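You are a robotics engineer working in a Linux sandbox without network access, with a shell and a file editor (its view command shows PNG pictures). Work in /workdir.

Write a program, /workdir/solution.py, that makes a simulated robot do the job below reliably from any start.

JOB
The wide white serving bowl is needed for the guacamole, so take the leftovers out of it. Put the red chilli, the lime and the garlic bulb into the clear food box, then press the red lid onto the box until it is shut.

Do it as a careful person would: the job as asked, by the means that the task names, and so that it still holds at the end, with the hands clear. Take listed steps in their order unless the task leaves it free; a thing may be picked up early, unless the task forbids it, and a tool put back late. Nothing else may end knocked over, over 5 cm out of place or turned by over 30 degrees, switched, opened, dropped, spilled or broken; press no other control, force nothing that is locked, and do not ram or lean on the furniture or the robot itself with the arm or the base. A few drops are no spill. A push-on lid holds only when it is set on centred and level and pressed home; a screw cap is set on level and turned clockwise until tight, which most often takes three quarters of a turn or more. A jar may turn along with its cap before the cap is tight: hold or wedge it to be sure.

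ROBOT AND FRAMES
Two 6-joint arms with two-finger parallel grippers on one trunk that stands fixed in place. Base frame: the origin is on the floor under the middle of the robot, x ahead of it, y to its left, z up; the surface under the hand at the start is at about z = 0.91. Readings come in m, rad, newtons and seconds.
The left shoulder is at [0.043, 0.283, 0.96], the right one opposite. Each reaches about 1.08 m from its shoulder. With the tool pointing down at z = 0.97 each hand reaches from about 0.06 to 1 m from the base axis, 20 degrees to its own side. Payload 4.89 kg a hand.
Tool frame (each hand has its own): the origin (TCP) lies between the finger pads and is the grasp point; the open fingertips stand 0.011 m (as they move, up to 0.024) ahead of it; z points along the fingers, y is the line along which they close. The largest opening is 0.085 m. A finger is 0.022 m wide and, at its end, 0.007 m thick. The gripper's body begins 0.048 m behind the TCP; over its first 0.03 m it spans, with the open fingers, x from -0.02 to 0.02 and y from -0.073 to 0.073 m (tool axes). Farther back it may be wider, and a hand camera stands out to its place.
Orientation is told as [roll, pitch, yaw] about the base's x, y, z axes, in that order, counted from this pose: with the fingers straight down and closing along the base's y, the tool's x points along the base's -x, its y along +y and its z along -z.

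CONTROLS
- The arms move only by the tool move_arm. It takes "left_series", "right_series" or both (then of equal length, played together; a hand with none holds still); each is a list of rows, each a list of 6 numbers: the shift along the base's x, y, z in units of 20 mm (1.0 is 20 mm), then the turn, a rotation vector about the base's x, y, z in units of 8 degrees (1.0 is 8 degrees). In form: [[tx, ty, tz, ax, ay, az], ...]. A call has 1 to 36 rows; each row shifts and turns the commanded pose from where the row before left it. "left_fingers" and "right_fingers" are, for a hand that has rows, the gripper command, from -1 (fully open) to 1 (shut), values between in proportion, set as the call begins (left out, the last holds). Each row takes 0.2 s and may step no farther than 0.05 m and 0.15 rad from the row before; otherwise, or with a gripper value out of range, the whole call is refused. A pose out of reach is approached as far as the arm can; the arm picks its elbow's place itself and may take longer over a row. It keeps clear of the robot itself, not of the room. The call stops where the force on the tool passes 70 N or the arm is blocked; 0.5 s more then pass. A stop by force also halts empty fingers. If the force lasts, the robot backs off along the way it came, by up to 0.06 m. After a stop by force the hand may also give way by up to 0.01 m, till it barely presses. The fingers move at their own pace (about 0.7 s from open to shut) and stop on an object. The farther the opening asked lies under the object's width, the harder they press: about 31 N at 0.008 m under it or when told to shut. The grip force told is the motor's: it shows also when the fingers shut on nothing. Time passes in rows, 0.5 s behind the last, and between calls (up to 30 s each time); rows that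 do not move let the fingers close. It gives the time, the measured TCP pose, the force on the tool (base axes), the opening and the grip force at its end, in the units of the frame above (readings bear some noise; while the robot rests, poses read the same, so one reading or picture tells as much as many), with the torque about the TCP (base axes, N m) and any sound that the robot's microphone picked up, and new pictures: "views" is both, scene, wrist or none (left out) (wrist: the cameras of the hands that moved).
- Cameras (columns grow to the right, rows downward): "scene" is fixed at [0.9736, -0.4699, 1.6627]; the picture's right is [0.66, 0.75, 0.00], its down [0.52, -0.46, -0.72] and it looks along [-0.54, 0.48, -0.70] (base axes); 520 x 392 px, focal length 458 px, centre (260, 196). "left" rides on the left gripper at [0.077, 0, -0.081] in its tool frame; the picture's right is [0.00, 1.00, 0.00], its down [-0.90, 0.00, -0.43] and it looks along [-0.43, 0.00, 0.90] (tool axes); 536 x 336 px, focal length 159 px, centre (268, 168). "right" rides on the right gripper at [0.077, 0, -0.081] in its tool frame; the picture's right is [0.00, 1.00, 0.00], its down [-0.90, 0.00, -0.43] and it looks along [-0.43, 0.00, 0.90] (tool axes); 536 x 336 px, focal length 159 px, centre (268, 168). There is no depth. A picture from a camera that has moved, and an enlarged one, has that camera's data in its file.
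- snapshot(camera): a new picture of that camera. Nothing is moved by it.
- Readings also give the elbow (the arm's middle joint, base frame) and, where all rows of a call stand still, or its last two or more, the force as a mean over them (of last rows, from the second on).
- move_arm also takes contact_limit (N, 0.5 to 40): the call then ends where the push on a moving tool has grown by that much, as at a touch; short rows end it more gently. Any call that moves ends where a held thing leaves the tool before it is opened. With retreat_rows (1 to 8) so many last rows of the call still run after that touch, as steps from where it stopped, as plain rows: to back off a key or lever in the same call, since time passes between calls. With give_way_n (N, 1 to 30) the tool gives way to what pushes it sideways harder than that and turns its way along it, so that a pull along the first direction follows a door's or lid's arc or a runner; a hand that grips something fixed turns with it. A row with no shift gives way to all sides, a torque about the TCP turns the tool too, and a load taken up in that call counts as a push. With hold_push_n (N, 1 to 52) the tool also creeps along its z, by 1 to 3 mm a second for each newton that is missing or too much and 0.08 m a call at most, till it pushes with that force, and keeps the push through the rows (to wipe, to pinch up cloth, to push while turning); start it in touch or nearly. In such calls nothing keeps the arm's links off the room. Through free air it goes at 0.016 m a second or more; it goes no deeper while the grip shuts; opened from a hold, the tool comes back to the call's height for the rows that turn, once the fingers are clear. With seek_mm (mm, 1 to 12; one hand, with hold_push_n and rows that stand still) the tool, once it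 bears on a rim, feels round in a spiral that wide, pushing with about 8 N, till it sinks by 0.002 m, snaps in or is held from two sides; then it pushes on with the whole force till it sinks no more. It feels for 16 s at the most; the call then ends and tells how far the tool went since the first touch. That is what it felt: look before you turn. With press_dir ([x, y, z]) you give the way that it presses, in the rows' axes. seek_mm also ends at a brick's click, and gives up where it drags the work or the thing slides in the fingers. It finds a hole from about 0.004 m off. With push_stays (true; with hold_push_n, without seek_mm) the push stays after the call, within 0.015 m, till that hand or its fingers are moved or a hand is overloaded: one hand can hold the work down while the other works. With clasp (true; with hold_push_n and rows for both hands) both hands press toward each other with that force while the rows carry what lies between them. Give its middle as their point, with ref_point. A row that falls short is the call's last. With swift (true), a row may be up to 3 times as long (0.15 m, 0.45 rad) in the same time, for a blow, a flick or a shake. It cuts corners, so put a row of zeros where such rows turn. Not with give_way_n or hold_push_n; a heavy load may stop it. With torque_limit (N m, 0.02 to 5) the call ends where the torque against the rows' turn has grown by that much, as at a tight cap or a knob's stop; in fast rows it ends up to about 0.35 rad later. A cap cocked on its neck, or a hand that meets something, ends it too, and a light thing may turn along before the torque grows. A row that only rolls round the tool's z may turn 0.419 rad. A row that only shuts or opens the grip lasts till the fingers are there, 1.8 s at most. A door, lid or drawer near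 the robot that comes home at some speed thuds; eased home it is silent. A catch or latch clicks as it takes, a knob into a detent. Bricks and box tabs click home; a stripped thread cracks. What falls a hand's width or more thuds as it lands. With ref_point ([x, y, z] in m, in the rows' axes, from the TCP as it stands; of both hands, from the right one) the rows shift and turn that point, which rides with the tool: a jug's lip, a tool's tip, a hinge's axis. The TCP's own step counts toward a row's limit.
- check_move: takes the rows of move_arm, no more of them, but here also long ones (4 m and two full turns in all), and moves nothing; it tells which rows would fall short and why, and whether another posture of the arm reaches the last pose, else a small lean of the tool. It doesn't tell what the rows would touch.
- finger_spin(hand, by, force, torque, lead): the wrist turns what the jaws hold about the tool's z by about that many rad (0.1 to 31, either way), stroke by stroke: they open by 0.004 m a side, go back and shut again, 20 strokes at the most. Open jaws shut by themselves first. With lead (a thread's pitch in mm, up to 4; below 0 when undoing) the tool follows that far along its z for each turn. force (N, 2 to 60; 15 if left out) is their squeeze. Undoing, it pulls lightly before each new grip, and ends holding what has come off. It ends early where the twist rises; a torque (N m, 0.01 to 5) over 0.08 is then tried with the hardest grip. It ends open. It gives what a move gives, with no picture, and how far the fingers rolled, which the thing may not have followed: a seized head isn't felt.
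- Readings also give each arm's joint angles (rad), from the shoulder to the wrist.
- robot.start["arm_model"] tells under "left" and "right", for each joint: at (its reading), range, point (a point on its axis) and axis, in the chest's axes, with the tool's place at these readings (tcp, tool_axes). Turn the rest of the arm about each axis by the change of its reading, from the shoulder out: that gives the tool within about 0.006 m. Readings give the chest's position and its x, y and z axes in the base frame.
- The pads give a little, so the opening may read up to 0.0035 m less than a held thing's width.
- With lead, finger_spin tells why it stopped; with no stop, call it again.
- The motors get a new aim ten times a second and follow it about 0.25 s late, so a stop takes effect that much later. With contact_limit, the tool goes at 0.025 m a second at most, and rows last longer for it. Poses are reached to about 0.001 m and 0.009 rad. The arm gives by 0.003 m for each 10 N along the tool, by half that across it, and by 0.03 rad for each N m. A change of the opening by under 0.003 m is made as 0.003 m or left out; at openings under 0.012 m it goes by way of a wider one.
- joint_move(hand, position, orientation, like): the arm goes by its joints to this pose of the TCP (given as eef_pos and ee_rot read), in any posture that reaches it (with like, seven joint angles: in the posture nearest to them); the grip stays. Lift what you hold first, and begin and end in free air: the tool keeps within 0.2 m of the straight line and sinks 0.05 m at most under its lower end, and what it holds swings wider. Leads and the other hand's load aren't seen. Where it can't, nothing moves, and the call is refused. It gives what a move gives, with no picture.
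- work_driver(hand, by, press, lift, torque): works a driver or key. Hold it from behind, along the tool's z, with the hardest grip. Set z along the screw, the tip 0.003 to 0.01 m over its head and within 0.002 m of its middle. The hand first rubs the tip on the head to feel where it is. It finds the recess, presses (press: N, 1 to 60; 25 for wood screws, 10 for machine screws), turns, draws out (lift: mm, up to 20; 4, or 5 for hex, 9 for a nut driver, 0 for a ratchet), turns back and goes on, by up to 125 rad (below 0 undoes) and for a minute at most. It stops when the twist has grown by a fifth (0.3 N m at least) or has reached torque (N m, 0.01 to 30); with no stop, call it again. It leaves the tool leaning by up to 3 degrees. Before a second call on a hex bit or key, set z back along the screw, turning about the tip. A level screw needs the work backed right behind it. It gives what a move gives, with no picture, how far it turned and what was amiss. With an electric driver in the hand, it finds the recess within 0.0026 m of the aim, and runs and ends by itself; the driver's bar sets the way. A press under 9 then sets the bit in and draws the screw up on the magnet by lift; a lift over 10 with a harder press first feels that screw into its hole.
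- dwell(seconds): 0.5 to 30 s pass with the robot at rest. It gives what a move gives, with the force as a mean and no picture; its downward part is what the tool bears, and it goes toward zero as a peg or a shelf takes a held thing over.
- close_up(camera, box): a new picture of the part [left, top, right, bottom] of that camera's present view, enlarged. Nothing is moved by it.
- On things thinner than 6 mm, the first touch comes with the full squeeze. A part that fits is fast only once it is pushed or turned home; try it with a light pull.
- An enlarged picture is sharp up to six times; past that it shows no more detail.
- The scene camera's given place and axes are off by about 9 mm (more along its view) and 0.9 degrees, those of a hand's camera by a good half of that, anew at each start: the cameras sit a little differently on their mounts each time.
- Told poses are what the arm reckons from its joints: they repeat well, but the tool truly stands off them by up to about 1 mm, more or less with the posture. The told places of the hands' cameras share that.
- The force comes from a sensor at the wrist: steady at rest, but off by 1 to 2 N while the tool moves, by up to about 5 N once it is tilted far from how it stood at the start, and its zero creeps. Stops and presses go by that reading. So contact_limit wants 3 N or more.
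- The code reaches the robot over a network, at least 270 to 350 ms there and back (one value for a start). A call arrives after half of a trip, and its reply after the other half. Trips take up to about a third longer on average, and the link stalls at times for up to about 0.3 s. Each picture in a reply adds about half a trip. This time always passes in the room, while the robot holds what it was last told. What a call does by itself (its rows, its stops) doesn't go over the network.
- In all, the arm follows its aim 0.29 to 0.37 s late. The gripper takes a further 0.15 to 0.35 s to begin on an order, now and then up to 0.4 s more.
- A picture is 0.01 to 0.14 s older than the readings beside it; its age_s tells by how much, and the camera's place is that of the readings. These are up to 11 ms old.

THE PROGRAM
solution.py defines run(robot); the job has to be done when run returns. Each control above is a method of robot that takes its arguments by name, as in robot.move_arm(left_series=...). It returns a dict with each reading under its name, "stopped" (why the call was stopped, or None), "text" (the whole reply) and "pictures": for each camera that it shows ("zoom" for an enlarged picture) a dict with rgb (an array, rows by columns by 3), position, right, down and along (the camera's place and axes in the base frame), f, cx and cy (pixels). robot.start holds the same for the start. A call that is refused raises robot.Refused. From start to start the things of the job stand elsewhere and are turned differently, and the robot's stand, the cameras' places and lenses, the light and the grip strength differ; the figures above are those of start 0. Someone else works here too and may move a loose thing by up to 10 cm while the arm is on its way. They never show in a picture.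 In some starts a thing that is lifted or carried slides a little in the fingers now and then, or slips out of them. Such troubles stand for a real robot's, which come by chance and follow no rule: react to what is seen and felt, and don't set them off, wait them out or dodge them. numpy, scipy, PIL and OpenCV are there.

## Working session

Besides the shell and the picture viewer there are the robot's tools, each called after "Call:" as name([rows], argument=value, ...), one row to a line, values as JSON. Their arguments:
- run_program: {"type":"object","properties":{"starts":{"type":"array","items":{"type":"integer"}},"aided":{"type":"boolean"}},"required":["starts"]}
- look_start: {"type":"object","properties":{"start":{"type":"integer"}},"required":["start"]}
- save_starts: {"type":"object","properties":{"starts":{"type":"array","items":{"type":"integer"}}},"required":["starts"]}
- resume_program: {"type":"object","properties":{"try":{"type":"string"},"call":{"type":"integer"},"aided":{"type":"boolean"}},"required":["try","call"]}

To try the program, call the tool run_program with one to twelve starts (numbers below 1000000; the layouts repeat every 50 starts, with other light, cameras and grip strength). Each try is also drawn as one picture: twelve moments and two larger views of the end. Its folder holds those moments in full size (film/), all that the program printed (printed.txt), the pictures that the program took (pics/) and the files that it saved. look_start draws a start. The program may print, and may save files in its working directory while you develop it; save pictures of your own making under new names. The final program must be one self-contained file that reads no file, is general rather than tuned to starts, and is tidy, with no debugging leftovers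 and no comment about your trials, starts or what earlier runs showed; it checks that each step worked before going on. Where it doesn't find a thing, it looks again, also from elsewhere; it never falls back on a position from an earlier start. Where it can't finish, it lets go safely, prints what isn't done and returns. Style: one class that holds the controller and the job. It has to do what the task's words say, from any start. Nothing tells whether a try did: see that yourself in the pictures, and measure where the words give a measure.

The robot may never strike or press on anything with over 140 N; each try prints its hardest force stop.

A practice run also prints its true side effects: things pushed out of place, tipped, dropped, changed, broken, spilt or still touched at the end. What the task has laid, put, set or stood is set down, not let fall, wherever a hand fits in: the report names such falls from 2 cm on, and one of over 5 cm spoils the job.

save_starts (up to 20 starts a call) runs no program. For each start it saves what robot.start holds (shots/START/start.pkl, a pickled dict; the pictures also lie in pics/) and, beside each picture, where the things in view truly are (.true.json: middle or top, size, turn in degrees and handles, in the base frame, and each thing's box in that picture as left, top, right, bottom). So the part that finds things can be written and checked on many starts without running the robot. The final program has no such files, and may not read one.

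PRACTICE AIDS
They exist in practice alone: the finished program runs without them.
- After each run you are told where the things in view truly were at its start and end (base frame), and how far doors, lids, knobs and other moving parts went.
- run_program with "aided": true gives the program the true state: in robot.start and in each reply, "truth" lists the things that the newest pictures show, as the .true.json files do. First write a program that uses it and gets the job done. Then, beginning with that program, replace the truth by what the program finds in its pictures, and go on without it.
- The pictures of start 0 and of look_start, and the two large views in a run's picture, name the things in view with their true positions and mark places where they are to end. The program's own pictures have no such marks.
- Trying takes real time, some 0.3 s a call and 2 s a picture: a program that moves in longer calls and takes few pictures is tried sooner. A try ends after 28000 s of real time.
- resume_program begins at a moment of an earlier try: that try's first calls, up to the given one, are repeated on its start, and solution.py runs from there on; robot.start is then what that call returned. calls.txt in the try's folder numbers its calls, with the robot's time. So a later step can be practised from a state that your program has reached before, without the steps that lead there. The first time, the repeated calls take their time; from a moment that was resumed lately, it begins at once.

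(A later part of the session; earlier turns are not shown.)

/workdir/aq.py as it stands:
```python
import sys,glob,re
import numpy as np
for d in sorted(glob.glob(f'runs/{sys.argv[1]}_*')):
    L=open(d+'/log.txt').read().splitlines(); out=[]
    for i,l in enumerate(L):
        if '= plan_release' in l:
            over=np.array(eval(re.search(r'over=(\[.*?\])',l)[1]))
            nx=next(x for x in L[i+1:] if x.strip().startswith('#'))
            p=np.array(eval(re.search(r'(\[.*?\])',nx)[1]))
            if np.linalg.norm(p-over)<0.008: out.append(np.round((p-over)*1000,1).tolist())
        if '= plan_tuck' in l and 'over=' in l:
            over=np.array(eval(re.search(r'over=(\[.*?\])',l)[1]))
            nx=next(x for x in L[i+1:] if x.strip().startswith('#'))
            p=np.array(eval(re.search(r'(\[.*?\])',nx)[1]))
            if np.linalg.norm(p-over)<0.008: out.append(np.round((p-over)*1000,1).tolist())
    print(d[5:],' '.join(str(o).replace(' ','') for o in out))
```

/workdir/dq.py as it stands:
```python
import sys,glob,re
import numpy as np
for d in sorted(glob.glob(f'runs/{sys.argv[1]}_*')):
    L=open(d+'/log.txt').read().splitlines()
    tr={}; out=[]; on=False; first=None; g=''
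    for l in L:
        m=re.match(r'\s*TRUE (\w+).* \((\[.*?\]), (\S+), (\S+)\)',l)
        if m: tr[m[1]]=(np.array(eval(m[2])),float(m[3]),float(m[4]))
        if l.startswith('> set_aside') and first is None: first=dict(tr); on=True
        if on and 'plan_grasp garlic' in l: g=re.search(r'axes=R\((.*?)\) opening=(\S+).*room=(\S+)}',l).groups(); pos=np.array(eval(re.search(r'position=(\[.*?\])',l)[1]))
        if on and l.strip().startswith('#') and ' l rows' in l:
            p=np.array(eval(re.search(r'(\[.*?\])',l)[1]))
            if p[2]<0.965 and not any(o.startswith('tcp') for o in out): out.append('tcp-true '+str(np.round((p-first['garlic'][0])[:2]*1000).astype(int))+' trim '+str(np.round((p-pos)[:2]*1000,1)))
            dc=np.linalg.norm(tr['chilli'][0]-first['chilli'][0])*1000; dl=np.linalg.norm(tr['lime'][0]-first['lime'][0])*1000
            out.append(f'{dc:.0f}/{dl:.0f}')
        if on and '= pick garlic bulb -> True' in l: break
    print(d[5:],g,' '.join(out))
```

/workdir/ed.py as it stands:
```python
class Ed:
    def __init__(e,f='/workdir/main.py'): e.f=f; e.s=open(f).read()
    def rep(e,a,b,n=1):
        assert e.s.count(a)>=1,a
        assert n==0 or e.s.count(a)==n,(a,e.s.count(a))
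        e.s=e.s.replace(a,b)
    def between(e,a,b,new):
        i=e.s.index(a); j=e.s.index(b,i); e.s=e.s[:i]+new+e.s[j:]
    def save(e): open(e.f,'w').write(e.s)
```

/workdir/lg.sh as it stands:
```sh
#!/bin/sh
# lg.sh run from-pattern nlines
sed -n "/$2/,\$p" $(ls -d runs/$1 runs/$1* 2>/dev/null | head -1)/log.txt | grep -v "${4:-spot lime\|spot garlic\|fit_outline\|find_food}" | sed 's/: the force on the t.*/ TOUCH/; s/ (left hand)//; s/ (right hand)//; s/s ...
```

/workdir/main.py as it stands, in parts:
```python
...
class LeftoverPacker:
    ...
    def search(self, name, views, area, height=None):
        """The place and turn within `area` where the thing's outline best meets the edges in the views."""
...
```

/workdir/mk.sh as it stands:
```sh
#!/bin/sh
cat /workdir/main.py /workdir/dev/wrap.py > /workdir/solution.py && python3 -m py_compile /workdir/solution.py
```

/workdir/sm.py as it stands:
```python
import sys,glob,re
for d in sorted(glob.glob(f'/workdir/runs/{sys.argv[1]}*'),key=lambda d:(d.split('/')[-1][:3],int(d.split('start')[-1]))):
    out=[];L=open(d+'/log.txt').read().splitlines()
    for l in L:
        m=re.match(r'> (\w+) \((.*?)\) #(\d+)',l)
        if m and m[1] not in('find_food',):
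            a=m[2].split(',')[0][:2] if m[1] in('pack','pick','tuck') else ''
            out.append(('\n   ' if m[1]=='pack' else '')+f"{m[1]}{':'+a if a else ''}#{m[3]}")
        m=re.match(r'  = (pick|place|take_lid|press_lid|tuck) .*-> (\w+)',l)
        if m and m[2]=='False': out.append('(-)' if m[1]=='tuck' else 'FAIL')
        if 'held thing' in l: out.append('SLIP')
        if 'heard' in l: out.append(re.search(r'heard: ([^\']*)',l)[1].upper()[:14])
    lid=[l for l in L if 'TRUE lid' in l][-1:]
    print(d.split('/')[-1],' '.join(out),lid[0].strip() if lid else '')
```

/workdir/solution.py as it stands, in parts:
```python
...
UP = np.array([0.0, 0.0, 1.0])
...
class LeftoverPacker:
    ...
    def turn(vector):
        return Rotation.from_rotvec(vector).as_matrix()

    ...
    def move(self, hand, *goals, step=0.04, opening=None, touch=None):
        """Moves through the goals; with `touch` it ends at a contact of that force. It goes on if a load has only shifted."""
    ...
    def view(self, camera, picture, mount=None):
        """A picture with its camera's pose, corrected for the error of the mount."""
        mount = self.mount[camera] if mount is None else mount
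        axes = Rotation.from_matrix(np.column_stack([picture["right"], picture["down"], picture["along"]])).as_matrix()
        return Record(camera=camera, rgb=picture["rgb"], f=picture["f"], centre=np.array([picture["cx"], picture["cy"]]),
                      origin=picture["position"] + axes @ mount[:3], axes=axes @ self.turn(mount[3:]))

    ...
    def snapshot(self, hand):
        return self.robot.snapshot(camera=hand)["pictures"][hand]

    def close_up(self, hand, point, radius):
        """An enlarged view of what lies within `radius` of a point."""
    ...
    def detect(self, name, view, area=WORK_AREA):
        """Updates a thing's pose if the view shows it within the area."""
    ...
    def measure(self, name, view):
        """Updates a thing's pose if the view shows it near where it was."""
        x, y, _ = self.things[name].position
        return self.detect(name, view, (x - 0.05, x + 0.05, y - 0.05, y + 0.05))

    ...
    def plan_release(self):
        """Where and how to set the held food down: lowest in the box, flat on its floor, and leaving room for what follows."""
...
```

```bash
cd /workdir && python3 sm.py 064 && python3 dq.py 064 | cut -c1-170; python3 aq.py 064 | head -5
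```

```text
064_start102 
   pack:ch#9 set_aside#12 pick:ga#12 pick:ch#28 place#36 tuck:ch#49 tuck:ch#57 (-) 
   pack:li#57 pick:li#60 place#68 tuck:li#81 tuck:li#89 (-) 
   pack:ga#89 pick:ga#92 place#100 take_lid#116 lay_lid#122 press_lid#130 SNAP TRUE lid ([0.488, -0.17, 0.969], -56.0, 0)
064_start105 
   pack:ch#9 set_aside#13 pick:ga#13 pick:ch#28 place#36 tuck:ch#49 
   pack:li#59 pick:li#62 place#70 tuck:li#84 tuck:li#92 (-) 
   pack:ga#92 pick:ga#95 place#103 take_lid#119 lay_lid#125 press_lid#133 SNAP TRUE lid ([0.733, -0.109, 0.969], -160.0, 0)
064_start139 
   pack:ch#9 set_aside#12 pick:ga#12 set_aside#27 pick:li#27 pick:ch#43 place#51 tuck:ch#64 tuck:ch#72 (-) 
   pack:li#72 pick:li#75 place#83 tuck:li#96 tuck:li#104 (-) 
   pack:ga#104 pick:ga#107 place#115 take_lid#131 lay_lid#137 press_lid#145 SNAP TRUE lid ([0.549, -0.051, 0.969], -167.0, 0)
064_start141 
   pack:ch#9 set_aside#13 pick:ga#13 pick:ch#28 place#36 tuck:ch#49 tuck:ch#57 (-) 
   pack:li#57 pick:li#60 place#68 tuck:li#81 
   pack:ga#89 pick:ga#92 place#100 take_lid#116 lay_lid#122 press_lid#134 SNAP TRUE lid ([0.478, -0.065, 0.969], -35.0, 0)
064_start142 
   pack:ch#9 set_aside#12 pick:ga#12 pick:ch#27 place#35 tuck:ch#49 tuck:ch#57 (-) 
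   pack:li#57 pick:li#60 place#68 tuck:li#81 tuck:li#89 (-) 
   pack:ga#89 pick:ga#92 place#100 take_lid#116 lay_lid#122 press_lid#130 SNAP TRUE lid ([0.644, 0.018, 0.969], -153.0, 0)
064_start143 
   pack:ch#9 set_aside#13 pick:ga#13 pick:ch#28 place#36 tuck:ch#49 tuck:ch#57 (-) 
   pack:li#57 pick:li#60 place#68 tuck:li#81 
   pack:ga#91 pick:ga#94 place#102 take_lid#118 lay_lid#124 SLIP take_lid#127 lay_lid#133 SLIP take_lid#136 lay_lid#142 SLIP take_lid#149 lay_lid#155 nudge_lid#163 press_lid#170 SNAP TRUE lid ([0.744, -0.099, 0.969], -106.0, 0)
064_start144 
   pack:ch#9 set_aside#12 pick:ga#12 pick:ch#28 place#36 tuck:ch#49 tuck:ch#57 (-) 
   pack:li#57 pick:li#60 place#68 tuck:li#81 
   pack:ga#89 pick:ga#92 place#100 take_lid#116 lay_lid#122 press_lid#130 SNAP TRUE lid ([0.44, -0.104, 0.969], -67.0, 0)
064_start145 
   pack:ch#9 set_aside#13 pick:ga#13 pick:ch#28 place#36 tuck:ch#49 
   pack:li#59 pick:li#62 place#70 tuck:li#84 
   pack:ga#94 pick:ga#97 place#105 take_lid#121 lay_lid#127 nudge_lid#135 press_lid#142 SNAP TRUE lid ([0.771, -0.103, 0.969], -87.0, 0)
064_start146 
   pack:ch#9 set_aside#12 pick:ga#12 set_aside#28 pick:li#28 pick:ch#43 place#51 tuck:ch#64 tuck:ch#72 (-) 
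   pack:li#72 pick:li#75 place#83 tuck:li#96 tuck:li#104 (-) 
   pack:ga#104 pick:ga#107 place#115 take_lid#131 lay_lid#137 press_lid#145 SNAP TRUE lid ([0.69, -0.079, 0.969], -59.0, 0)
064_start147 
   pack:ch#9 set_aside#12 pick:ga#12 pick:ch#28 place#36 tuck:ch#49 tuck:ch#57 (-) 
   pack:li#57 pick:li#60 place#68 tuck:li#81 
   pack:ga#89 pick:ga#92 place#100 take_lid#116 lay_lid#122 press_lid#130 SNAP TRUE lid ([0.536, -0.009, 0.969], -93.0, 0)
064_start148 
   pack:ch#9 set_aside#12 pick:ga#12 pick:ch#28 place#36 tuck:ch#49 tuck:ch#57 (-) 
   pack:li#57 pick:li#60 place#68 tuck:li#81 tuck:li#89 (-) 
   pack:ga#89 pick:ga#92 place#100 take_lid#116 lay_lid#122 press_lid#130 SNAP TRUE lid ([0.657, -0.08, 0.969], -150.0, 0)
064_start149 
   pack:ch#9 set_aside#12 pick:ga#12 pick:ch#28 place#36 tuck:ch#49 tuck:ch#57 (-) 
   pack:li#57 pick:li#60 place#68 tuck:li#81 tuck:li#89 (-) 
   pack:ga#89 pick:ga#92 place#100 take_lid#116 lay_lid#122 nudge_lid#130 press_lid#137 SNAP TRUE lid ([0.651, -0.111, 0.969], -74.0, 0)
064_start102 ('h=-151.8,z=[-0.28, 0.01, -0.96]', '0.0760', '0.0018') 0/0 0/0 tcp-true [-3  0] trim [1.5 0.5] 0/0 4/4 5/3 6/2 7/1
064_start105 ('h=-164.0,z=[-0.1, -0.1, -0.99]', '0.0760', '0.0031') 0/0 0/0 tcp-true [-5  1] trim [ 0.  -0.2] 0/0 0/0 0/0 1/2 9/6
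064_start139 ('h=-165.2,z=[-0.1, -0.1, -0.99]', '0.0760', '0.0021') 0/0 0/0 tcp-true [-4  1] trim [0.5 0. ] 0/0 0/0 0/0 3/1 6/1
064_start141 ('h=-166.2,z=[-0.1, -0.1, -0.99]', '0.0760', '0.0017') 0/0 0/0 tcp-true [-5 -1] trim [ 0.4 -0.4] 0/0 2/1 4/2 6/2 7/2
064_start142 ('h=-160.2,z=[0.0, 0.0, -1.0]', '0.0760', '0.0027') 0/0 0/0 tcp-true [-5  1] trim [0.2 0.5] 0/0 1/2 5/3 7/2 7/2
064_start143 ('h=-162.2,z=[0.0, 0.0, -1.0]', '0.0760', '0.0029') 0/0 0/0 tcp-true [-5  0] trim [-0.2 -0.4] 0/0 0/0 0/0 2/1 7/4
064_start144 ('h=-161.6,z=[0.0, 0.0, -1.0]', '0.0760', '0.0032') 0/0 0/0 tcp-true [-6 -1] trim [-0.6 -0.4] 0/0 2/2 5/4 7/1 7/1
064_start145 ('h=-165.6,z=[-0.1, -0.1, -0.99]', '0.0760', '0.0024') 0/0 0/0 tcp-true [-6  1] trim [-0.3  0.4] 0/0 0/0 0/0 1/1 9/5
064_start146 ('h=-160.0,z=[0.0, 0.0, -1.0]', '0.0760', '0.0031') 0/0 0/0 tcp-true [-5  0] trim [0.  0.6] 0/0 1/0 5/4 7/1 7/1
064_start147 ('h=-166.4,z=[-0.1, -0.1, -0.99]', '0.0760', '0.0017') 0/0 0/0 tcp-true [-5 -1] trim [-0.2 -0.8] 0/0 0/0 0/0 4/4 7/4
064_start148 ('h=-152.7,z=[-0.28, 0.02, -0.96]', '0.0760', '0.0029') 0/0 0/0 tcp-true [-2 -2] trim [ 0.7 -0.4] 0/0 0/0 0/0 2/3 7/3
064_start149 ('h=-162.5,z=[0.0, 0.0, -1.0]', '0.0760', '0.0027') 0/0 0/0 tcp-true [-6  0] trim [-0.6  0.5] 0/0 3/2 4/3 7/1 7/1
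064_start102 [0.3,-0.1,0.4] [0.8,0.2,-0.1] [0.0,-0.5,-0.4] [0.3,0.4,-0.4] [0.5,0.3,0.1]
064_start105 [0.2,-0.7,1.3] [-0.2,-0.3,-0.9] [0.3,-0.3,0.2]
064_start139 [0.8,-0.3,0.0] [0.7,0.4,-0.5] [0.7,0.4,0.1] [0.5,0.6,-0.2] [-0.4,0.6,0.4]
064_start141 [0.0,0.2,-0.4] [-0.4,0.2,-0.6] [0.6,-0.6,0.3] [0.7,-0.1,0.0] [0.7,0.0,-0.4]
064_start142 [0.5,0.0,-0.4] [0.9,0.4,0.7] [0.0,-0.2,0.4] [-0.5,-0.7,0.7] [-0.7,-0.4,-0.7]
```

```bash
cd /workdir && cat > mq.py <<'EOF'
import sys,glob,re
import numpy as np
for d in sorted(glob.glob(f'runs/{sys.argv[1]}_*')):
    try: L=open(d+'/log.txt').read().splitlines()
    except: continue
    tr={}; step=''; n=0; held=None
    for l in L:
        if l.startswith('> '):
            step=l[2:40]
            if l.startswith('> pick'): held=l.split('(')[1].split(',')[0]
            if l.startswith('> take_lid'): held='lid'
        m=re.match(r'\s*#(\d+)',l)
        if m: n=int(m[1])
        m=re.match(r'\s*TRUE (.*) \((\[.*?\]), (\S+), (\S+)\)',l)
        if m:
            p=np.array(eval(m[2]))
            if m[1] in tr and m[1]!=held and np.linalg.norm(p-tr[m[1]])>(0.02 if m[1] in('food box','lid','serving bowl') else 0.04):
                print(d[5:],n,step,m[1],tr[m[1]],'->',p)
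            tr[m[1]]=p
EOF
python3 mq.py '0[456]?' | cut -c1-170 | head -40
```

```text
060_start12 72 pick (chilli,left) #65 garlic bulb [0.782 0.278 0.951] -> [0.748 0.216 0.936]
061_start0 17 pick (garlic bulb,left) #12 chilli [0.69  0.205 0.928] -> [0.731 0.192 0.943]
061_start0 35 pick (chilli,left) #28 garlic bulb [0.718 0.237 0.95 ] -> [0.741 0.204 0.944]
```

```bash
cd /workdir && python3 mq.py '0[0123]?' | cut -c1-170 | head -40; ls -d runs/0[456]?_* | wc -l; ls runs | sed 's/.*_start//' | sort -n | uniq -c | awk '{printf "%s(%s) ",$2,$1}'
```

```text
81
0(18) 1(8) 2(6) 3(6) 4(4) 5(4) 6(1) 7(6) 8(5) 9(18) 10(2) 11(2) 12(3) 13(7) 14(4) 15(14) 16(2) 17(1) 18(1) 19(2) 20(1) 21(7) 22(1) 23(1) 24(1) 25(1) 26(1) 27(1) 28(1) 29(1) 30(2) 31(1) 32(1) 33(1) 34(1) 35(2) 36(2) 37(1) 38(2) 40(6) 42(1) 45(2) 59(1) 102(1) 105(1) 139(1) 141(1) 142(1) 143(1) 144(1) 145(1) 146(1) 147(1) 148(1) 149(1) 
```

```bash
cd /workdir && ls runs | awk -F_ '{a[$1]=a[$1]" "substr($2,6)} END{for(k in a) print k":"a[k]}' | sort | tr '\n' ';' | cut -c1-1800; echo; for d in runs/0[0-5]*; do [ -f $d/log.txt ] || continue; grep -h "food box" $d/log.txt | grep -o "\[0\.[0-9]*, -\?0\.[0-9]*, 0.94\]" | uniq | python3 -c "
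import sys,numpy as np
P=[np.array(eval(l)) for l in sys.stdin]
J=[(a,b) for a,b in zip(P,P[1:]) if np.linalg.norm(a-b)>0.02]
if J: print('$d',J)"; done
```

```text
004: 0;005: 0;006: 0;007: 0 1 10 13 2 21 3 35 40 7 8 9;008: 0;009: 0;010: 0;011: 0;012: 0;013: 0;014: 0;015: 0;016: 0 21 3 9;017: 0 59 7 9;018: 14 15 3 5 7 8;019: 14 3 7 8;020: 1 11 14 2 7 8;021: 1 13 2 21 3 4 5 9;022: 9;023: 9;024: 9;025: 9;026: 9;027: 9;028: 9;029: 9;030: 9;031: 9;032: 9;033: 9;034: 9;035: 1;036: 4;037: 4;038: 1 13 14 15 2 21 36 40 5 6 7 9;039: 15;040: 40;041: 13;042: 15;043: 40;044: 13;045: 15;046: 15;047: 15;048: 15;049: 15;050: 15;051: 15;052: 2;053: 5;054: 15;055: 2;056: 0 1 10 11 12 13 15 21 40 42 45 8;057: 45;058: 1;059: 0;060: 0 1 12 13 16 17 18 19 21 3 4 40;061: 0 12 15 16 19 20 21 22 23 24 25 26;062: 27 28 29 30 31 32 33 34 35 36 37 38;063: 30 38;064: 102 105 139 141 142 143 144 145 146 147 148 149;
```

```bash
cd /workdir && for d in runs/0[0-3]*; do cat $d/log.txt $d/printed.txt 2>/dev/null | grep -i "box" | grep -o "\[ \?0\.[0-9]*,\? *-\?0\.[0-9]*,\? *0.9[46][0-9]* *\]" | uniq | python3 -c "
import sys,re,numpy as np
P=[np.array([float(x) for x in re.findall(r'-?\d+\.\d*',l)])[:2] for l in sys.stdin]
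if P and np.linalg.norm(P[0]-P[-1])>0.025: print('$d',P[0],P[-1],len(P))"; done; cat runs/007_start21/printed.txt | head -20 | cut -c1-200
```

```text
runs/021_start13 [0.437 0.168] [0.442 0.137] 21
runs/021_start21 [ 0.8   -0.128] [ 0.7711 -0.1672] 18
both [0.5602, 0.2404, 1.1697] [-0.005, 0.0, -1.4] [0.5597, -0.2396, 1.1704] [-0.002, 0.0, 1.402] None 2.8
both [0.5192, 0.1993, 1.1006] [0.007, 0.003, 0.003] [0.5201, -0.2001, 1.0994] [-0.004, 0.0, -0.005] None 6.9
both [0.5602, 0.2412, 1.1191] [0.0, 0.0, 1.396] [0.5607, -0.24, 1.1201] [0.003, 0.0, -1.394] None 11.0
both [0.7859, 0.1495, 1.0793] [0.0, 0.0, -0.004] [0.7252, -0.2598, 1.0497] [0.002, -0.002, 0.0] None 15.2
go left [0.7616 0.1552 1.069 ] -> [0.7627, 0.1554, 1.0693] [-0.003, -0.003, -1.0] F [0.1, 0.1, 0.5] w 0.0851 None t 19.8
go left [0.5  0.42 1.2 ] -> [0.4998, 0.4201, 1.2001] [0.002, -0.002, 0.008] F [0.4, -0.1, -0.3] w 0.0851 None t 25.2
go right [ 0.7866 -0.0522  1.069 ] -> [0.7859, -0.0515, 1.0692] [0.003, 0.005, 1.747] F [0.1, -0.2, 0.4] w 0.0851 None t 28.7
go right [ 0.8758 -0.1146  1.039 ] -> [0.8639, -0.1085, 1.0421] [0.0, -0.006, 0.37] F [-0.7, -0.4, 0.4] w 0.0851 None t 33.0
```

```bash
cd /workdir && f=$(ls runs/021_start21/log.txt runs/021_start21/printed.txt 2>/dev/null); grep -n "TRUE food box" $f | cut -c1-120 | head; n=$(grep -n "TRUE food box (\[0.7[67]" runs/021_start21/log.txt | head -1 | cut -d: -f1); sed -n "$((n-14)),$((n+5))p" runs/021_start21/log.txt | cut -c1-170
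```

```text
runs/021_start21/log.txt:4:      TRUE food box ([0.8, -0.128, 0.94], 10.0, 0)
runs/021_start21/log.txt:147:      TRUE food box ([0.8, -0.127, 0.94], 10.0, 0)sed: invalid option -- '1'
Usage: sed [OPTION]... {script-only-if-no-other-script} [input-file]...

  -n, --quiet, --silent
                 suppress automatic printing of pattern space
      --debug
                 annotate program execution
  -e script, --expression=script
                 add the script to the commands to be executed
  -f script-file, --file=script-file
                 add the contents of script-file to the commands to be executed
  --follow-symlinks
                 follow symlinks when processing in place
  -i[SUFFIX], --in-place[=SUFFIX]
                 edit files in place (makes backup if SUFFIX supplied)
  -l N, --line-length=N
                 specify the desired line-wrap length for the 'l' command
  --posix
                 disable all GNU extensions.
  -E, -r, --regexp-extended
                 use extended regular expressions in the script
                 (for portability use POSIX -E).
  -s, --separate
                 consider files as separate rather than as a single,
                 continuous long stream.
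      --sandbox
                 operate in sandbox mode (disable e/r/w commands).
  -u, --unbuffered
                 load minimal amounts of data from the input files and flush
                 the output buffers more often
  -z, --null-data
                 separate lines by NUL characters
      --help     display this help and exit
      --version  output version information and exit

If no -e, --expression, -f, or --file option is given, then the first
non-option argument is taken as the sed script to interpret.  All
remaining arguments are names of input files; if no input files are
specified, then the standard input is read.

GNU sed home page: <https://www.gnu.org/software/sed/>.
General help using GNU software: <https://www.gnu.org/gethelp/>.
```

```bash
cd /workdir && grep -n "fit_outline box\|TRUE food box" runs/021_start21/log.txt | cut -c1-140 | tail -20; tail -5 runs/021_start21/printed.txt | cut -c1-200; tail -3 runs/021_start21/log.txt | cut -c1-150
```

```text
4:      TRUE food box ([0.8, -0.128, 0.94], 10.0, 0)
21:  = fit_outline box -> {position=[0.8, -0.1268, 0.968] axes=R(h=9.3,z=[0.0, 0.0, 1.0]) share=0.3616 sure=False}
120:  = fit_outline box -> {position=[0.7992, -0.128, 0.968] axes=R(h=9.7,z=[0.0, 0.0, 1.0]) share=0.9008 sure=True}
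128:  = fit_outline box -> {position=[0.7991, -0.128, 0.968] axes=R(h=9.7,z=[0.0, 0.0, 1.0]) share=0.8938 sure=True}
137:  = fit_outline box -> {position=[0.7994, -0.1279, 0.968] axes=R(h=9.7,z=[0.0, 0.0, 1.0]) share=0.9247 sure=True}
147:      TRUE food box ([0.8, -0.127, 0.94], 10.0, 0)
156:  = fit_outline box -> {position=[0.7997, -0.1268, 0.968] axes=R(h=9.9,z=[0.0, 0.0, 1.0]) share=0.9408 sure=True}
194:  = fit_outline box -> {position=[0.7994, -0.1271, 0.968] axes=R(h=9.8,z=[0.0, 0.0, 1.0]) share=0.8852 sure=True}
202:  = fit_outline box -> {position=[0.7994, -0.1274, 0.968] axes=R(h=10.0,z=[0.0, 0.0, 1.0]) share=0.7143 sure=True}
203:  = fit_outline box -> {position=[0.8078, -0.1187, 0.968] axes=R(h=9.9,z=[0.0, 0.0, 1.0]) share=0.3043 sure=False}
212:  = fit_outline box -> {position=[0.7993, -0.1271, 0.968] axes=R(h=9.8,z=[0.0, 0.0, 1.0]) share=0.8980 sure=True}
230:  = fit_outline box -> {position=[0.7997, -0.1266, 0.968] axes=R(h=9.9,z=[0.0, 0.0, 1.0]) share=0.9408 sure=True}
272:  = fit_outline box -> {position=[0.7994, -0.1263, 0.968] axes=R(h=9.9,z=[0.0, 0.0, 1.0]) share=0.8750 sure=True}
279:  = fit_outline box -> {position=[0.7999, -0.126, 0.968] axes=R(h=9.4,z=[0.0, 0.0, 1.0]) share=0.6015 sure=True}
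280:  = fit_outline box -> {position=[0.7999, -0.126, 0.968] axes=R(h=9.4,z=[0.0, 0.0, 1.0]) share=0.6015 sure=True}
292:  = fit_outline box -> {position=[0.7997, -0.1268, 0.968] axes=R(h=9.9,z=[0.0, 0.0, 1.0]) share=0.9276 sure=True}
303:  = fit_outline box -> {position=[0.7998, -0.1267, 0.968] axes=R(h=9.9,z=[0.0, 0.0, 1.0]) share=0.9605 sure=True}
341:  = fit_outline box -> {position=[0.7996, -0.1255, 0.968] axes=R(h=10.2,z=[0.0, 0.0, 1.0]) share=0.7011 sure=True}
342:  = fit_outline box -> {position=[0.7711, -0.1672, 0.968] axes=R(h=101.1,z=[0.0, 0.0, 1.0]) share=0.4019 sure=False}
sim time 424.5 calls 176
    #175 t=420.2 r rows=4 [0.7984, -0.1266, 1.0265] [-0.002, -0.002, -1.396] w=0.0/18.5 F=[-0.6, -0.2, -0.3]  
  = press_lid right -> True
    #176 t=424.5 r rows=16 [0.4178, -0.56, 1.1886] [-0.001, -0.005, 0.0] w=0.0/18.8 F=[0.3, -0.2, 0.1]  
```

```bash
cd /workdir && python3 - <<'EOF'
import glob,re,numpy as np
out=[]
for d in sorted(glob.glob('runs/06?_*')):
    L=open(d+'/log.txt').read().splitlines()
    for i,l in enumerate(L):
        if l.startswith('> press_lid'):
            C=[]
            for x in L[i+1:]:
                if '= press_lid' in x: res=x.split()[-1]; break
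                if x.strip().startswith('#'): C.append(x)
            k=next(j for j,c in enumerate(C) if 'force on' in c or 'snap' in c)
            z=[eval(re.search(r'(\[.*?\])',c)[1])[2] for c in C]
            F=eval(re.search(r'F=(\[.*?\])',C[k])[1])[2]
            out.append(f"{(z[k]-z[k-1]+0.03)*1000:.1f}{'' if res=='True' else '!'}")
print(' '.join(out))
EOF
```

```text
0.6 -0.1 -0.3 -1.2 -0.7 -1.5 -1.0 -1.5 -1.7 -2.0 -0.5 0.1 0.1 -0.9 -1.6 -1.9 -0.5 1.2 -0.7 -0.1 -0.8 -0.9 -0.6 -1.4 -0.5 -0.6 -0.9 -0.8 -0.4 -1.0 -0.7 -0.3 -0.3 -0.6 -0.8 -1.5 -1.0 -0.1 -1.2 -0.4 -0.4 -0.8 -0.8 -0.5 -0.4 -1.2 -0.4 0.0 -1.6
```

```bash
cd /workdir && python3 - <<'EOF'
from ed import Ed
e=Ed()
e.rep('''    def update(self, name, found):''','''    def has_moved(self, name, hand, tolerance):
        """Takes a last look at a thing from where the hand is; tells whether it is seen away from where it was."""
        before = self.things[name].position
        if not self.measure(name, self.close_up(hand, before, 0.1)):
            self.detect(name, self.view(hand, self.snapshot(hand)))
        return np.linalg.norm((self.things[name].position - before)[:2]) > tolerance

    def update(self, name, found):''')
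e.rep('''            if not self.measure("box", self.close_up(hand, box.position, 0.1)):
                self.detect("box", self.view(hand, self.snapshot(hand)))
            if np.linalg.norm(self.things["box"].position - box.position) > 0.004:
                continue
''','''            if self.has_moved("box", hand, 0.004):
                continue
''')
e.rep('''            release, box = self.plan_release(), self.things["box"]
''','''            release = self.plan_release()
''')
e.rep('''        self.heard = ""
        self.move(hand, (position - 0.025''','''        if self.has_moved("lid", hand, 0.012):
            return False
        self.heard = ""
        self.move(hand, (position - 0.025''')
e.rep('position[2] + 0.003 and "snap"','position[2] + 0.004 and "snap"')
e.rep(', fall=fall[k], perch=perch[k], local=local[k])',', fall=fall[k])')
e.save()
EOF
cat > dev/stale.py <<'EOF'


# ---- stale beliefs, to try the recovery
_rng = np.random.default_rng()
_done = set()
def _stale(self, names, size, tag):
    if tag in _done:
        return
    _done.add(tag)
    for _ in range(200):
        a = _rng.uniform(0, 2 * np.pi); d = size * np.array([np.cos(a), np.sin(a), 0]); spin = self.turn(_rng.uniform(-0.35, 0.35) * UP)
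        c = self.things[names[0]].position + d
        if 0.42 < c[0] < 0.76 and all(np.linalg.norm((c - t.position)[:2]) > (0.22 if "bowl" in (k, names[0]) else 0.15) for k, t in self.things.items() if k not in names):
            break
    for name in names:
        old = self.things[name]
        self.update(name, Record(position=old.position + d, axes=spin @ old.axes))
    print("> STALE", tag, names, d.round(3), file=_LOG)
def _hook(method, before=None, after=None):
    inner = getattr(LeftoverPacker, method)
    def outer(self, *a, **k):
        if before: before(self, *a)
        out = inner(self, *a, **k)
        if after: after(self, *a)
        return out
    setattr(LeftoverPacker, method, outer)
_hook("look_around", after=lambda s: [_stale(s, [n], 0.09, "first " + n) for n in ("box", "bowl", "lid") if n in s.things])
_hook("carrier", before=lambda s, name: name == "lime" and _stale(s, ["bowl"], 0.07, "pick"))
_hook("check_grip", after=lambda s: s.held.name == "lime" and _stale(s, ["box"], 0.07, "place"))
_hook("tuck", before=lambda s, name, t: name == "lime" and _stale(s, ["box"], 0.05, "tuck"))
_hook("plan_pinch", before=lambda s, *a: _stale(s, ["lid"], 0.08, "pinch"))
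_hook("lay_lid", before=lambda s, *a: _stale(s, ["box"], 0.09, "lay"))
_hook("press_lid", before=lambda s, *a: _stale(s, ["box", "lid"], 0.06, "press"))
EOF
./mk.sh && cat dev/stale.py >> solution.py
```

```text
(no output)
```

Call:
run_program(starts=[110,111,106,107,108,114], aided=true)

```text
start 110: the program ran to its end; ended at 463 s after 209 calls; force stops 0; side effects: none; picture: runs/065_start110/film.png
truly, at the start (base frame, m): chilli middle [0.644, 0.254, 0.928], turned -108.0 degrees; food box middle [0.507, -0.024, 0.94], turned 148.0 degrees; lime middle [0.615, 0.277, 0.941], turned -34.0 degrees; garlic bulb middle [0.595, 0.233, 0.948], turned -41.0 degrees; serving bowl middle [0.64, 0.25, 0.96], turned -90.0 degrees; lid middle [0.58, -0.21, 0.918], turned -90.0 degrees
truly, at the end (base frame, m): chilli middle [0.494, -0.025, 0.921], turned 155.0 degrees; food box middle [0.498, -0.001, 0.94], turned 155.0 degrees; lime middle [0.483, 0.017, 0.937], turned -155.0 degrees; garlic bulb middle [0.531, -0.014, 0.94], turned -147.0 degrees; potato masher middle [0.66, 0.62, 0.94], turned -90.0 degrees; serving bowl middle [0.64, 0.25, 0.96], turned -90.0 degrees
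sim time 463.3 calls 209

start 111: the program ran to its end; ended at 423 s after 207 calls; force stops 0; side effects: none; picture: runs/065_start111/film.png
truly, at the start (base frame, m): chilli middle [0.744, 0.254, 0.928], turned -108.0 degrees; food box middle [0.57, 0.022, 0.94], turned 85.0 degrees; lime middle [0.715, 0.277, 0.941], turned -34.0 degrees; garlic bulb middle [0.695, 0.233, 0.948], turned -41.0 degrees; lid middle [0.593, -0.16, 0.918], turned -90.0 degrees; serving bowl middle [0.74, 0.25, 0.96], turned -90.0 degrees
truly, at the end (base frame, m): chilli middle [0.6, 0.012, 0.921], turned -90.0 degrees; food box middle [0.577, 0.016, 0.94], turned 89.0 degrees; lime middle [0.572, 0.001, 0.94], turned -11.0 degrees; garlic bulb middle [0.573, 0.051, 0.944], turned 14.0 degrees
truly, parts that move: fourth worktop cupboard drawer slides from 0 (shut) to 340 (open) mm: 0 at the start, 0 to 0 on the way, 0 at the end; third worktop cupboard drawer slides from 0 (shut) to 340 (open) mm: 0 at the start, 0 to 0 on the way, 0 at the end
sim time 422.4 calls 207

start 106: the program crashed; ended at 363 s after 165 calls; force stops 0; side effects: none; picture: runs/065_start106/film.png
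truly, at the start (base frame, m): chilli middle [0.744, 0.154, 0.928], turned -108.0 degrees; food box middle [0.671, -0.142, 0.94], turned -111.0 degrees; lime middle [0.715, 0.177, 0.941], turned -34.0 degrees; garlic bulb middle [0.695, 0.133, 0.948], turned -41.0 degrees; serving bowl middle [0.74, 0.15, 0.96], turned -90.0 degrees
truly, at the end (base frame, m): chilli middle [0.694, -0.149, 0.921], turned -109.0 degrees; food box middle [0.671, -0.142, 0.94], turned -111.0 degrees; lime middle [0.66, -0.153, 0.937], turned -157.0 degrees; garlic bulb middle [0.685, -0.104, 0.942], turned 64.0 degrees; lid middle [0.729, -0.173, 0.951], turned -115.0 degrees; black phone middle [0.878, -0.304, 0.914], turned -85.0 degrees; scored avocado cube middle [1.011, -0.148, 0.96], turned 103.0 degrees; scored avocado cube middle [1.005, -0.061, 0.95], turned 103.0 degrees; big avocado half middle [1.014, -0.103, 0.955], turned 103.0 degrees; serving bowl middle [0.74, 0.15, 0.96], turned -90.0 degrees; scored avocado cube middle [1.04, -0.173, 0.95], turned 97.0 degrees; scored avocado cube middle [1.041, -0.198, 0.953], turned 97.0 degrees; big avocado half middle [1.058, -0.203, 0.955], turned 97.0 degrees; scored avocado cube middle [1.059, -0.218, 0.952], turned 97.0 degrees; scored avocado cube middle [1.07, -0.191, 0.95], turned 97.0 degrees; scored avocado cube middle [1.077, -0.234, 0.959], turned 97.0 degrees
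sim time 362.7 calls 165
Traceback (most recent call last):
  File "solution.py", line 1437, in run
    packer.run()
    ~~~~~~~~~~^^
  File "solution.py", line 1366, in run
    self.close_box()
    ~~~~~~~~~~~~~~^^
  File "solution.py", line 1329, in close_box
    self.lay_lid(pinch.end)
    ~~~~~~~~~~~~^^^^^^^^^^^
  File "solution.py", line 1463, in outer
    out = inner(self, *a, **k)
  File "solution.py", line 1421, in outer
    out = inner(self, *a, **k)
  File "solution.py", line 1251, in lay_lid
    self.carry_lid(beside)
    ~~~~~~~~~~~~~~^^^^^^^^
  File "solution.py", line 1220, in carry_lid
    hand, grip = self.held.hand, self.held.grip
                 ^^^^^^^^^^^^^^
AttributeError: 'NoneType' object has no attribute 'hand'

start 107: the program ran to its end; ended at 423 s after 184 calls; force stops 0; side effects: none; picture: runs/065_start107/film.png
truly, at the start (base frame, m): chilli middle [0.694, 0.154, 0.928], turned -108.0 degrees; food box middle [0.744, -0.126, 0.94], turned -125.0 degrees; lime middle [0.665, 0.177, 0.941], turned -34.0 degrees; garlic bulb middle [0.645, 0.133, 0.948], turned -41.0 degrees; lid middle [0.63, -0.385, 0.918], turned -90.0 degrees; black phone middle [0.828, -0.304, 0.914], turned -85.0 degrees
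truly, at the end (base frame, m): chilli middle [0.766, -0.134, 0.921], turned -117.0 degrees; food box middle [0.744, -0.124, 0.94], turned -122.0 degrees; lime middle [0.73, -0.137, 0.937], turned -36.0 degrees
sim time 422.7 calls 184

start 108: the program ran to its end; ended at 388 s after 182 calls; force stops 0; side effects: none; picture: runs/065_start108/film.png
truly, at the start (base frame, m): chilli middle [0.694, 0.154, 0.928], turned -108.0 degrees; food box middle [0.498, -0.096, 0.94], turned 4.0 degrees; lime middle [0.665, 0.177, 0.941], turned -34.0 degrees; garlic bulb middle [0.645, 0.133, 0.948], turned -41.0 degrees; lid middle [0.63, -0.322, 0.918], turned -90.0 degrees; serving bowl middle [0.69, 0.15, 0.96], turned -90.0 degrees; black phone middle [0.828, -0.304, 0.914], turned -85.0 degrees
truly, at the end (base frame, m): chilli middle [0.499, -0.12, 0.921], turned -175.0 degrees; food box middle [0.499, -0.095, 0.94], turned 4.0 degrees; lime middle [0.468, -0.092, 0.938], turned 106.0 degrees; garlic bulb middle [0.52, -0.09, 0.94], turned -107.0 degrees; potato masher middle [0.71, 0.52, 0.94], turned -90.0 degrees
truly, parts that move: third worktop cupboard drawer slides from 0 (shut) to 340 (open) mm: 0 at the start, 0 to 0 on the way, 0 at the end; fourth worktop cupboard drawer slides from 0 (shut) to 340 (open) mm: 0 at the start, 0 to 0 on the way, 0 at the end
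sim time 387.5 calls 182

start 114: the program crashed; ended at 343 s after 161 calls; force stops 0; side effects: box/cap on the floor; box/cap was dropped, not set down; picture: runs/065_start114/film.png
truly, at the start (base frame, m): chilli middle [0.694, 0.204, 0.928], turned -108.0 degrees; food box middle [0.688, -0.016, 0.94], turned 175.0 degrees; lime middle [0.665, 0.227, 0.941], turned -34.0 degrees; garlic bulb middle [0.645, 0.183, 0.948], turned -41.0 degrees; serving bowl middle [0.69, 0.2, 0.96], turned -90.0 degrees; lid middle [0.707, -0.21, 0.918], turned -90.0 degrees
truly, at the end (base frame, m): chilli middle [0.688, -0.041, 0.92], turned 179.0 degrees; food box middle [0.688, -0.016, 0.94], turned 175.0 degrees; lime middle [0.668, -0.008, 0.938], turned 79.0 degrees; garlic bulb middle [0.726, -0.017, 0.944], turned -100.0 degrees; serving bowl middle [0.69, 0.2, 0.96], turned -90.0 degrees; black phone middle [0.828, -0.254, 0.914], turned -85.0 degrees; dab of avocado pulp middle [0.972, 0.124, 0.938], turned -90.0 degrees; scored avocado cube middle [1.047, -0.128, 0.953], turned -176.0 degrees; scored avocado cube middle [1.07, -0.137, 0.952], turned -176.0 degrees; blue glass mixing bowl middle [1.057, 0.131, 0.964], turned -90.0 degrees; big avocado half middle [1.086, -0.112, 0.952], turned -176.0 degrees; scored avocado cube middle [1.04, -0.24, 0.952], turned 64.0 degrees; striped chopping board middle [1.047, -0.215, 0.922], turned -90.0 degrees; potato masher middle [0.71, 0.57, 0.94], turned -90.0 degrees; small avocado half middle [1.061, -0.222, 0.95], turned 64.0 degrees
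sim time 342.9 calls 161
Traceback (most recent call last):
  File "solution.py", line 1437, in run
    packer.run()
    ~~~~~~~~~~^^
  File "solution.py", line 1366, in run
    self.close_box()
    ~~~~~~~~~~~~~~^^
  File "solution.py", line 1329, in close_box
    self.lay_lid(pinch.end)
    ~~~~~~~~~~~~^^^^^^^^^^^
  File "solution.py", line 1463, in outer
    out = inner(self, *a, **k)
  File "solution.py", line 1421, in outer
    out = inner(self, *a, **k)
  File "solution.py", line 1251, in lay_lid
    self.carry_lid(beside)
    ~~~~~~~~~~~~~~^^^^^^^^
  File "solution.py", line 1220, in carry_lid
    hand, grip = self.held.hand, self.held.grip
                 ^^^^^^^^^^^^^^
AttributeError: 'NoneType' object has no attribute 'hand'
```

```bash
cd /workdir && python3 sm.py 065; ./lg.sh 065_start114 "STALE pinch" 70 "spot \|find_food\|THING\|rough" | sed 's/ E=.*//' | cut -c1-175
```

```text
065_start106 
   pack:ch#9 set_aside#16 pick:ga#16 pick:ch#31 place#39 tuck:ch#55 tuck:ch#63 (-) 
   pack:li#63 pick:li#66 FAIL pick:li#71 place#79 tuck:li#105 
   pack:ga#111 pick:ga#114 place#122 take_lid#142 FAIL take_lid#146 lay_lid#152 SLIP TRUE lid ([0.729, -0.173, 0.951], -115.0, 47)
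065_start107 
   pack:ch#9 set_aside#12 pick:ga#12 pick:ch#28 place#36 tuck:ch#52 tuck:ch#62 (-) 
   pack:li#62 pick:li#65 FAIL pick:li#70 place#78 tuck:li#99 
   pack:ga#105 pick:ga#108 place#116 take_lid#132 FAIL take_lid#136 lay_lid#142 press_lid#152 FAIL take_lid#156 lay_lid#162 nudge_lid#172 press_lid#179 SNAP TRUE lid ([0.744, -0.124, 0.969], -122.0, 0)
065_start108 
   pack:ch#9 set_aside#16 pick:ga#16 pick:ch#31 place#39 tuck:ch#62 tuck:ch#70 (-) 
   pack:li#70 pick:li#73 FAIL pick:li#78 place#86 tuck:li#112 
   pack:ga#118 pick:ga#121 place#129 take_lid#145 FAIL take_lid#152 lay_lid#158 press_lid#176 SNAP TRUE lid ([0.499, -0.095, 0.969], -176.0, 0)
065_start110 
   pack:ch#9 set_aside#15 pick:ga#15 set_aside#30 pick:li#30 pick:ch#46 place#54 tuck:ch#72 tuck:ch#80 (-) 
   pack:li#80 pick:li#83 FAIL pick:li#88 place#96 tuck:li#117 
   pack:ga#123 pick:ga#126 place#134 take_lid#150 FAIL take_lid#154 lay_lid#160 press_lid#183 FAIL take_lid#187 lay_lid#194 press_lid#204 SNAP TRUE lid ([0.498, -0.001, 0.969], -26.0, 0)
065_start111 
   pack:ch#9 set_aside#12 pick:ga#12 pick:ch#27 place#35 tuck:ch#52 tuck:ch#60 (-) 
   pack:li#60 pick:li#63 FAIL pick:li#71 place#79 pick:li#109 place#117 tuck:li#130 
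   pack:ga#136 pick:ga#139 place#147 take_lid#163 FAIL take_lid#167 FAIL take_lid#171 lay_lid#177 nudge_lid#187 nudge_lid#194 press_lid#201 SNAP TRUE lid ([0.577, 0.016, 0.969], -91.0, 0)
065_start114 
   pack:ch#9 set_aside#15 pick:ga#15 pick:ch#31 place#39 tuck:ch#55 tuck:ch#63 (-) 
   pack:li#63 pick:li#66 FAIL pick:li#71 place#79 tuck:li#102 
   pack:ga#108 pick:ga#111 place#119 take_lid#138 FAIL take_lid#142 lay_lid#148 SLIP THUD TRUE lid ([0.321, -0.069, 0.903], 0.0, 89)
> STALE pinch ['lid'] [-0.073 -0.032  0.   ]
= plan_pinch  -> {cost=1.9338 hand=right side=1 grip={position=[0.0, 0.0432, 0.0374] axes=R(h=-0.0,z=[0.0, 0.0, -1.0])} end=0}
> take_lid ({cost=1.9338 hand=right side=1 grip={position=[0.0, 0.0432, 0.0374] axes=R(h=-0.0,z=[0.0, 0.0, -1.0])} end=0}) #138
#139 t=296.3 r rows=13 [0.5887, -0.2445, 1.0173] [-0.004, 0.002, -1.476] w=0.0238/0.1 F=[0.7, -0.4, -0.2]  
= fit_outline lid -> {position=[0.6287, -0.2226, 0.91] axes=R(h=90.7,z=[0.0, 0.0, 1.0]) share=0.2548 sure=False}
= fit_outline lid -> {position=[0.6688, -0.243, 0.91] axes=R(h=179.7,z=[0.0, 0.0, 1.0]) share=0.2875 sure=False}
= fit_outline lid -> {position=[0.6334, -0.2218, 0.9018] axes=R(h=90.8,z=[0.0, -0.0, 1.0]) share=0.2500 sure=False}
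= fit_outline lid -> {position=[0.6287, -0.2225, 0.91] axes=R(h=90.7,z=[0.0, 0.0, 1.0]) share=0.2484 sure=False}
= fit_outline lid -> {position=[0.7126, -0.2058, 0.8996] axes=R(h=89.8,z=[-0.09, 0.01, 1.0]) share=0.7988 sure=True}
= fit_outline lid -> {position=[0.7047, -0.208, 0.91] axes=R(h=90.1,z=[0.0, 0.0, 1.0]) share=0.6159 sure=True}
= take_lid  -> False
#141 t=299.4 r rows=6 [0.7099, -0.2645, 1.0582] [-0.004, 0.002, -1.475] w=0.0238/0.1 F=[0.5, -0.4, -0.1]  
= fit_outline lid -> {position=[0.7058, -0.2081, 0.91] axes=R(h=90.2,z=[0.0, 0.0, 1.0]) share=1.0000 sure=True}
= off_seat  -> (0.2905,-0.0610)
= plan_pinch  -> {cost=1.9853 hand=right side=-1 grip={position=[0.0, -0.0432, 0.0374] axes=R(h=180.0,z=[0.0, 0.0, -1.0])} end=3.1416}
> take_lid ({cost=1.9853 hand=right side=-1 grip={position=[0.0, -0.0432, 0.0374] axes=R(h=180.0,z=[0.0, 0.0, -1.0])} end=3.1416}) #142
#143 t=305.7 r rows=24 [0.749, -0.2074, 1.0169] [0.005, 0.002, 1.571] w=0.0238/0.1 F=[0.2, -0.4, -0.1]  
= fit_outline lid -> {position=[0.7057, -0.2081, 0.91] axes=R(h=90.3,z=[0.0, 0.0, 1.0]) share=0.8671 sure=True}
#145 t=307.3 r rows=1 [0.7492, -0.2072, 0.992] [0.005, 0.002, 1.578] w=0.0238/0.0 F=[0.8, -0.2, 0.4]  
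#146 t=309.8 r rows=8 [0.7494, -0.2072, 0.9549] [0.005, 0.002, 1.578] w=0.0238/0.0 F=[0.6, -0.4, 0.3]  
#147 t=312.8 r rows=11 [0.7493, -0.2074, 0.9459] [0.005, 0.002, 1.578] w=0.0238/0.1 F=[0.8, -0.4, 0.6] row 11: the force on thet 
#148 t=314.5 r rows=1 [0.7491, -0.2074, 0.9463] [0.005, 0.002, 1.578] w=0.0121/43.7 F=[0.3, -0.2, 1.1]  
= take_lid  -> True
> STALE lay ['box'] [-0.072 -0.055  0.   ]
> lay_lid (3.1416) #148
TRUE lid ([0.636, -0.057, 0.995], 162.0, 0)
#149 t=322.7 r rows=36 [0.6251, -0.098, 1.0233] [-0.002, 0.003, -0.307] w=0.0121/43.5 F=[0.9, -0.9, -0.7]  
= fit_outline box -> {position=[0.6155, -0.0704, 0.968] axes=R(h=162.2,z=[0.0, 0.0, 1.0]) share=0.0000 sure=False}
= fit_outline box -> {position=[0.6498, -0.0457, 0.968] axes=R(h=84.6,z=[0.0, 0.0, 1.0]) share=0.4000 sure=False}
= fit_outline box -> {position=[0.6155, -0.0704, 0.968] axes=R(h=162.2,z=[0.0, 0.0, 1.0]) share=0.0000 sure=False}
= fit_outline box -> {position=[0.703, -0.4278, 0.968] axes=R(h=0.3,z=[0.0, 0.0, 1.0]) share=0.3088 sure=False}
TRUE lid ([0.68, -0.046, 1.038], 162.0, 0)
#151 t=325.9 r rows=5 [0.669, -0.0874, 1.0668] [-0.002, 0.003, -0.307] w=0.0121/43.7 F=[0.2, -0.7, -0.3]  
= fit_outline box -> {position=[0.6155, -0.0704, 0.968] axes=R(h=162.2,z=[0.0, 0.0, 1.0]) share=0.0000 sure=False}
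= fit_outline box -> {position=[0.6075, -0.1144, 0.968] axes=R(h=92.0,z=[0.0, 0.0, 1.0]) share=0.0000 sure=False}
= fit_outline box -> {position=[0.6155, -0.0704, 0.968] axes=R(h=162.2,z=[0.0, 0.0, 1.0]) share=0.0000 sure=False}
= fit_outline box -> {position=[0.7594, -0.4187, 0.968] axes=R(h=90.6,z=[0.0, 0.0, 1.0]) share=0.1184 sure=False}
TRUE lid ([0.605, 0.043, 1.121], 180.0, 0)
#154 t=329.8 r rows=6 [0.6066, 0.0006, 1.1494] [0.002, 0.002, 0.0] w=0.0121/43.4 F=[0.5, -0.8, -0.5]  
= fit_outline box -> {position=[0.6126, -0.0872, 0.968] axes=R(h=173.4,z=[0.0, 0.0, 1.0]) share=0.0724 sure=False}
= fit_outline box -> {position=[0.902, 0.5117, 0.968] axes=R(h=52.7,z=[0.0, 0.0, 1.0]) share=0.1007 sure=False}
TRUE lid ([0.602, 0.224, 1.121], 94.0, 4)
#156 t=334.8 r rows=14 [0.5578, 0.2179, 1.1464] [0.054, 0.049, -1.504] w=0.0121/43.7 F=[0.3, -0.8, 0.0]  
= fit_outline box -> {position=[0.6155, -0.0704, 0.968] axes=R(h=162.2,z=[0.0, 0.0, 1.0]) share=0.0000 sure=False}
= fit_outline box -> {position=[0.9785, 0.1395, 0.968] axes=R(h=127.5,z=[0.0, 0.0, 1.0]) share=0.2035 sure=False}
TRUE lid ([0.321, -0.069, 0.903], 0.0, 89)
#158 t=339.1 r rows=15 [0.5949, -0.1591, 1.1489] [0.023, -0.005, -0.34] w=0.0/34.9 F=[0.4, -0.1, -0.1] row 12: the held thing le ['heard: thud']
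= fit_outline box -> {position=[0.617, -0.0683, 0.968] axes=R(h=162.4,z=[0.0, 0.0, 1.0]) share=0.0395 sure=False}
= fit_outline box -> {position=[0.6861, -0.014, 0.968] axes=R(h=174.7,z=[0.0, 0.0, 1.0]) share=0.8026 sure=True}
#160 t=342.9 r rows=8 [0.7395, -0.0328, 1.0666] [0.002, 0.004, -0.342] w=0.0/36.2 F=[0.3, -0.4, 0.0]  
= fit_outline box -> {position=[0.687, -0.0141, 0.968] axes=R(h=174.7,z=[0.0, 0.0, 1.0]) share=0.8684 sure=True}
```

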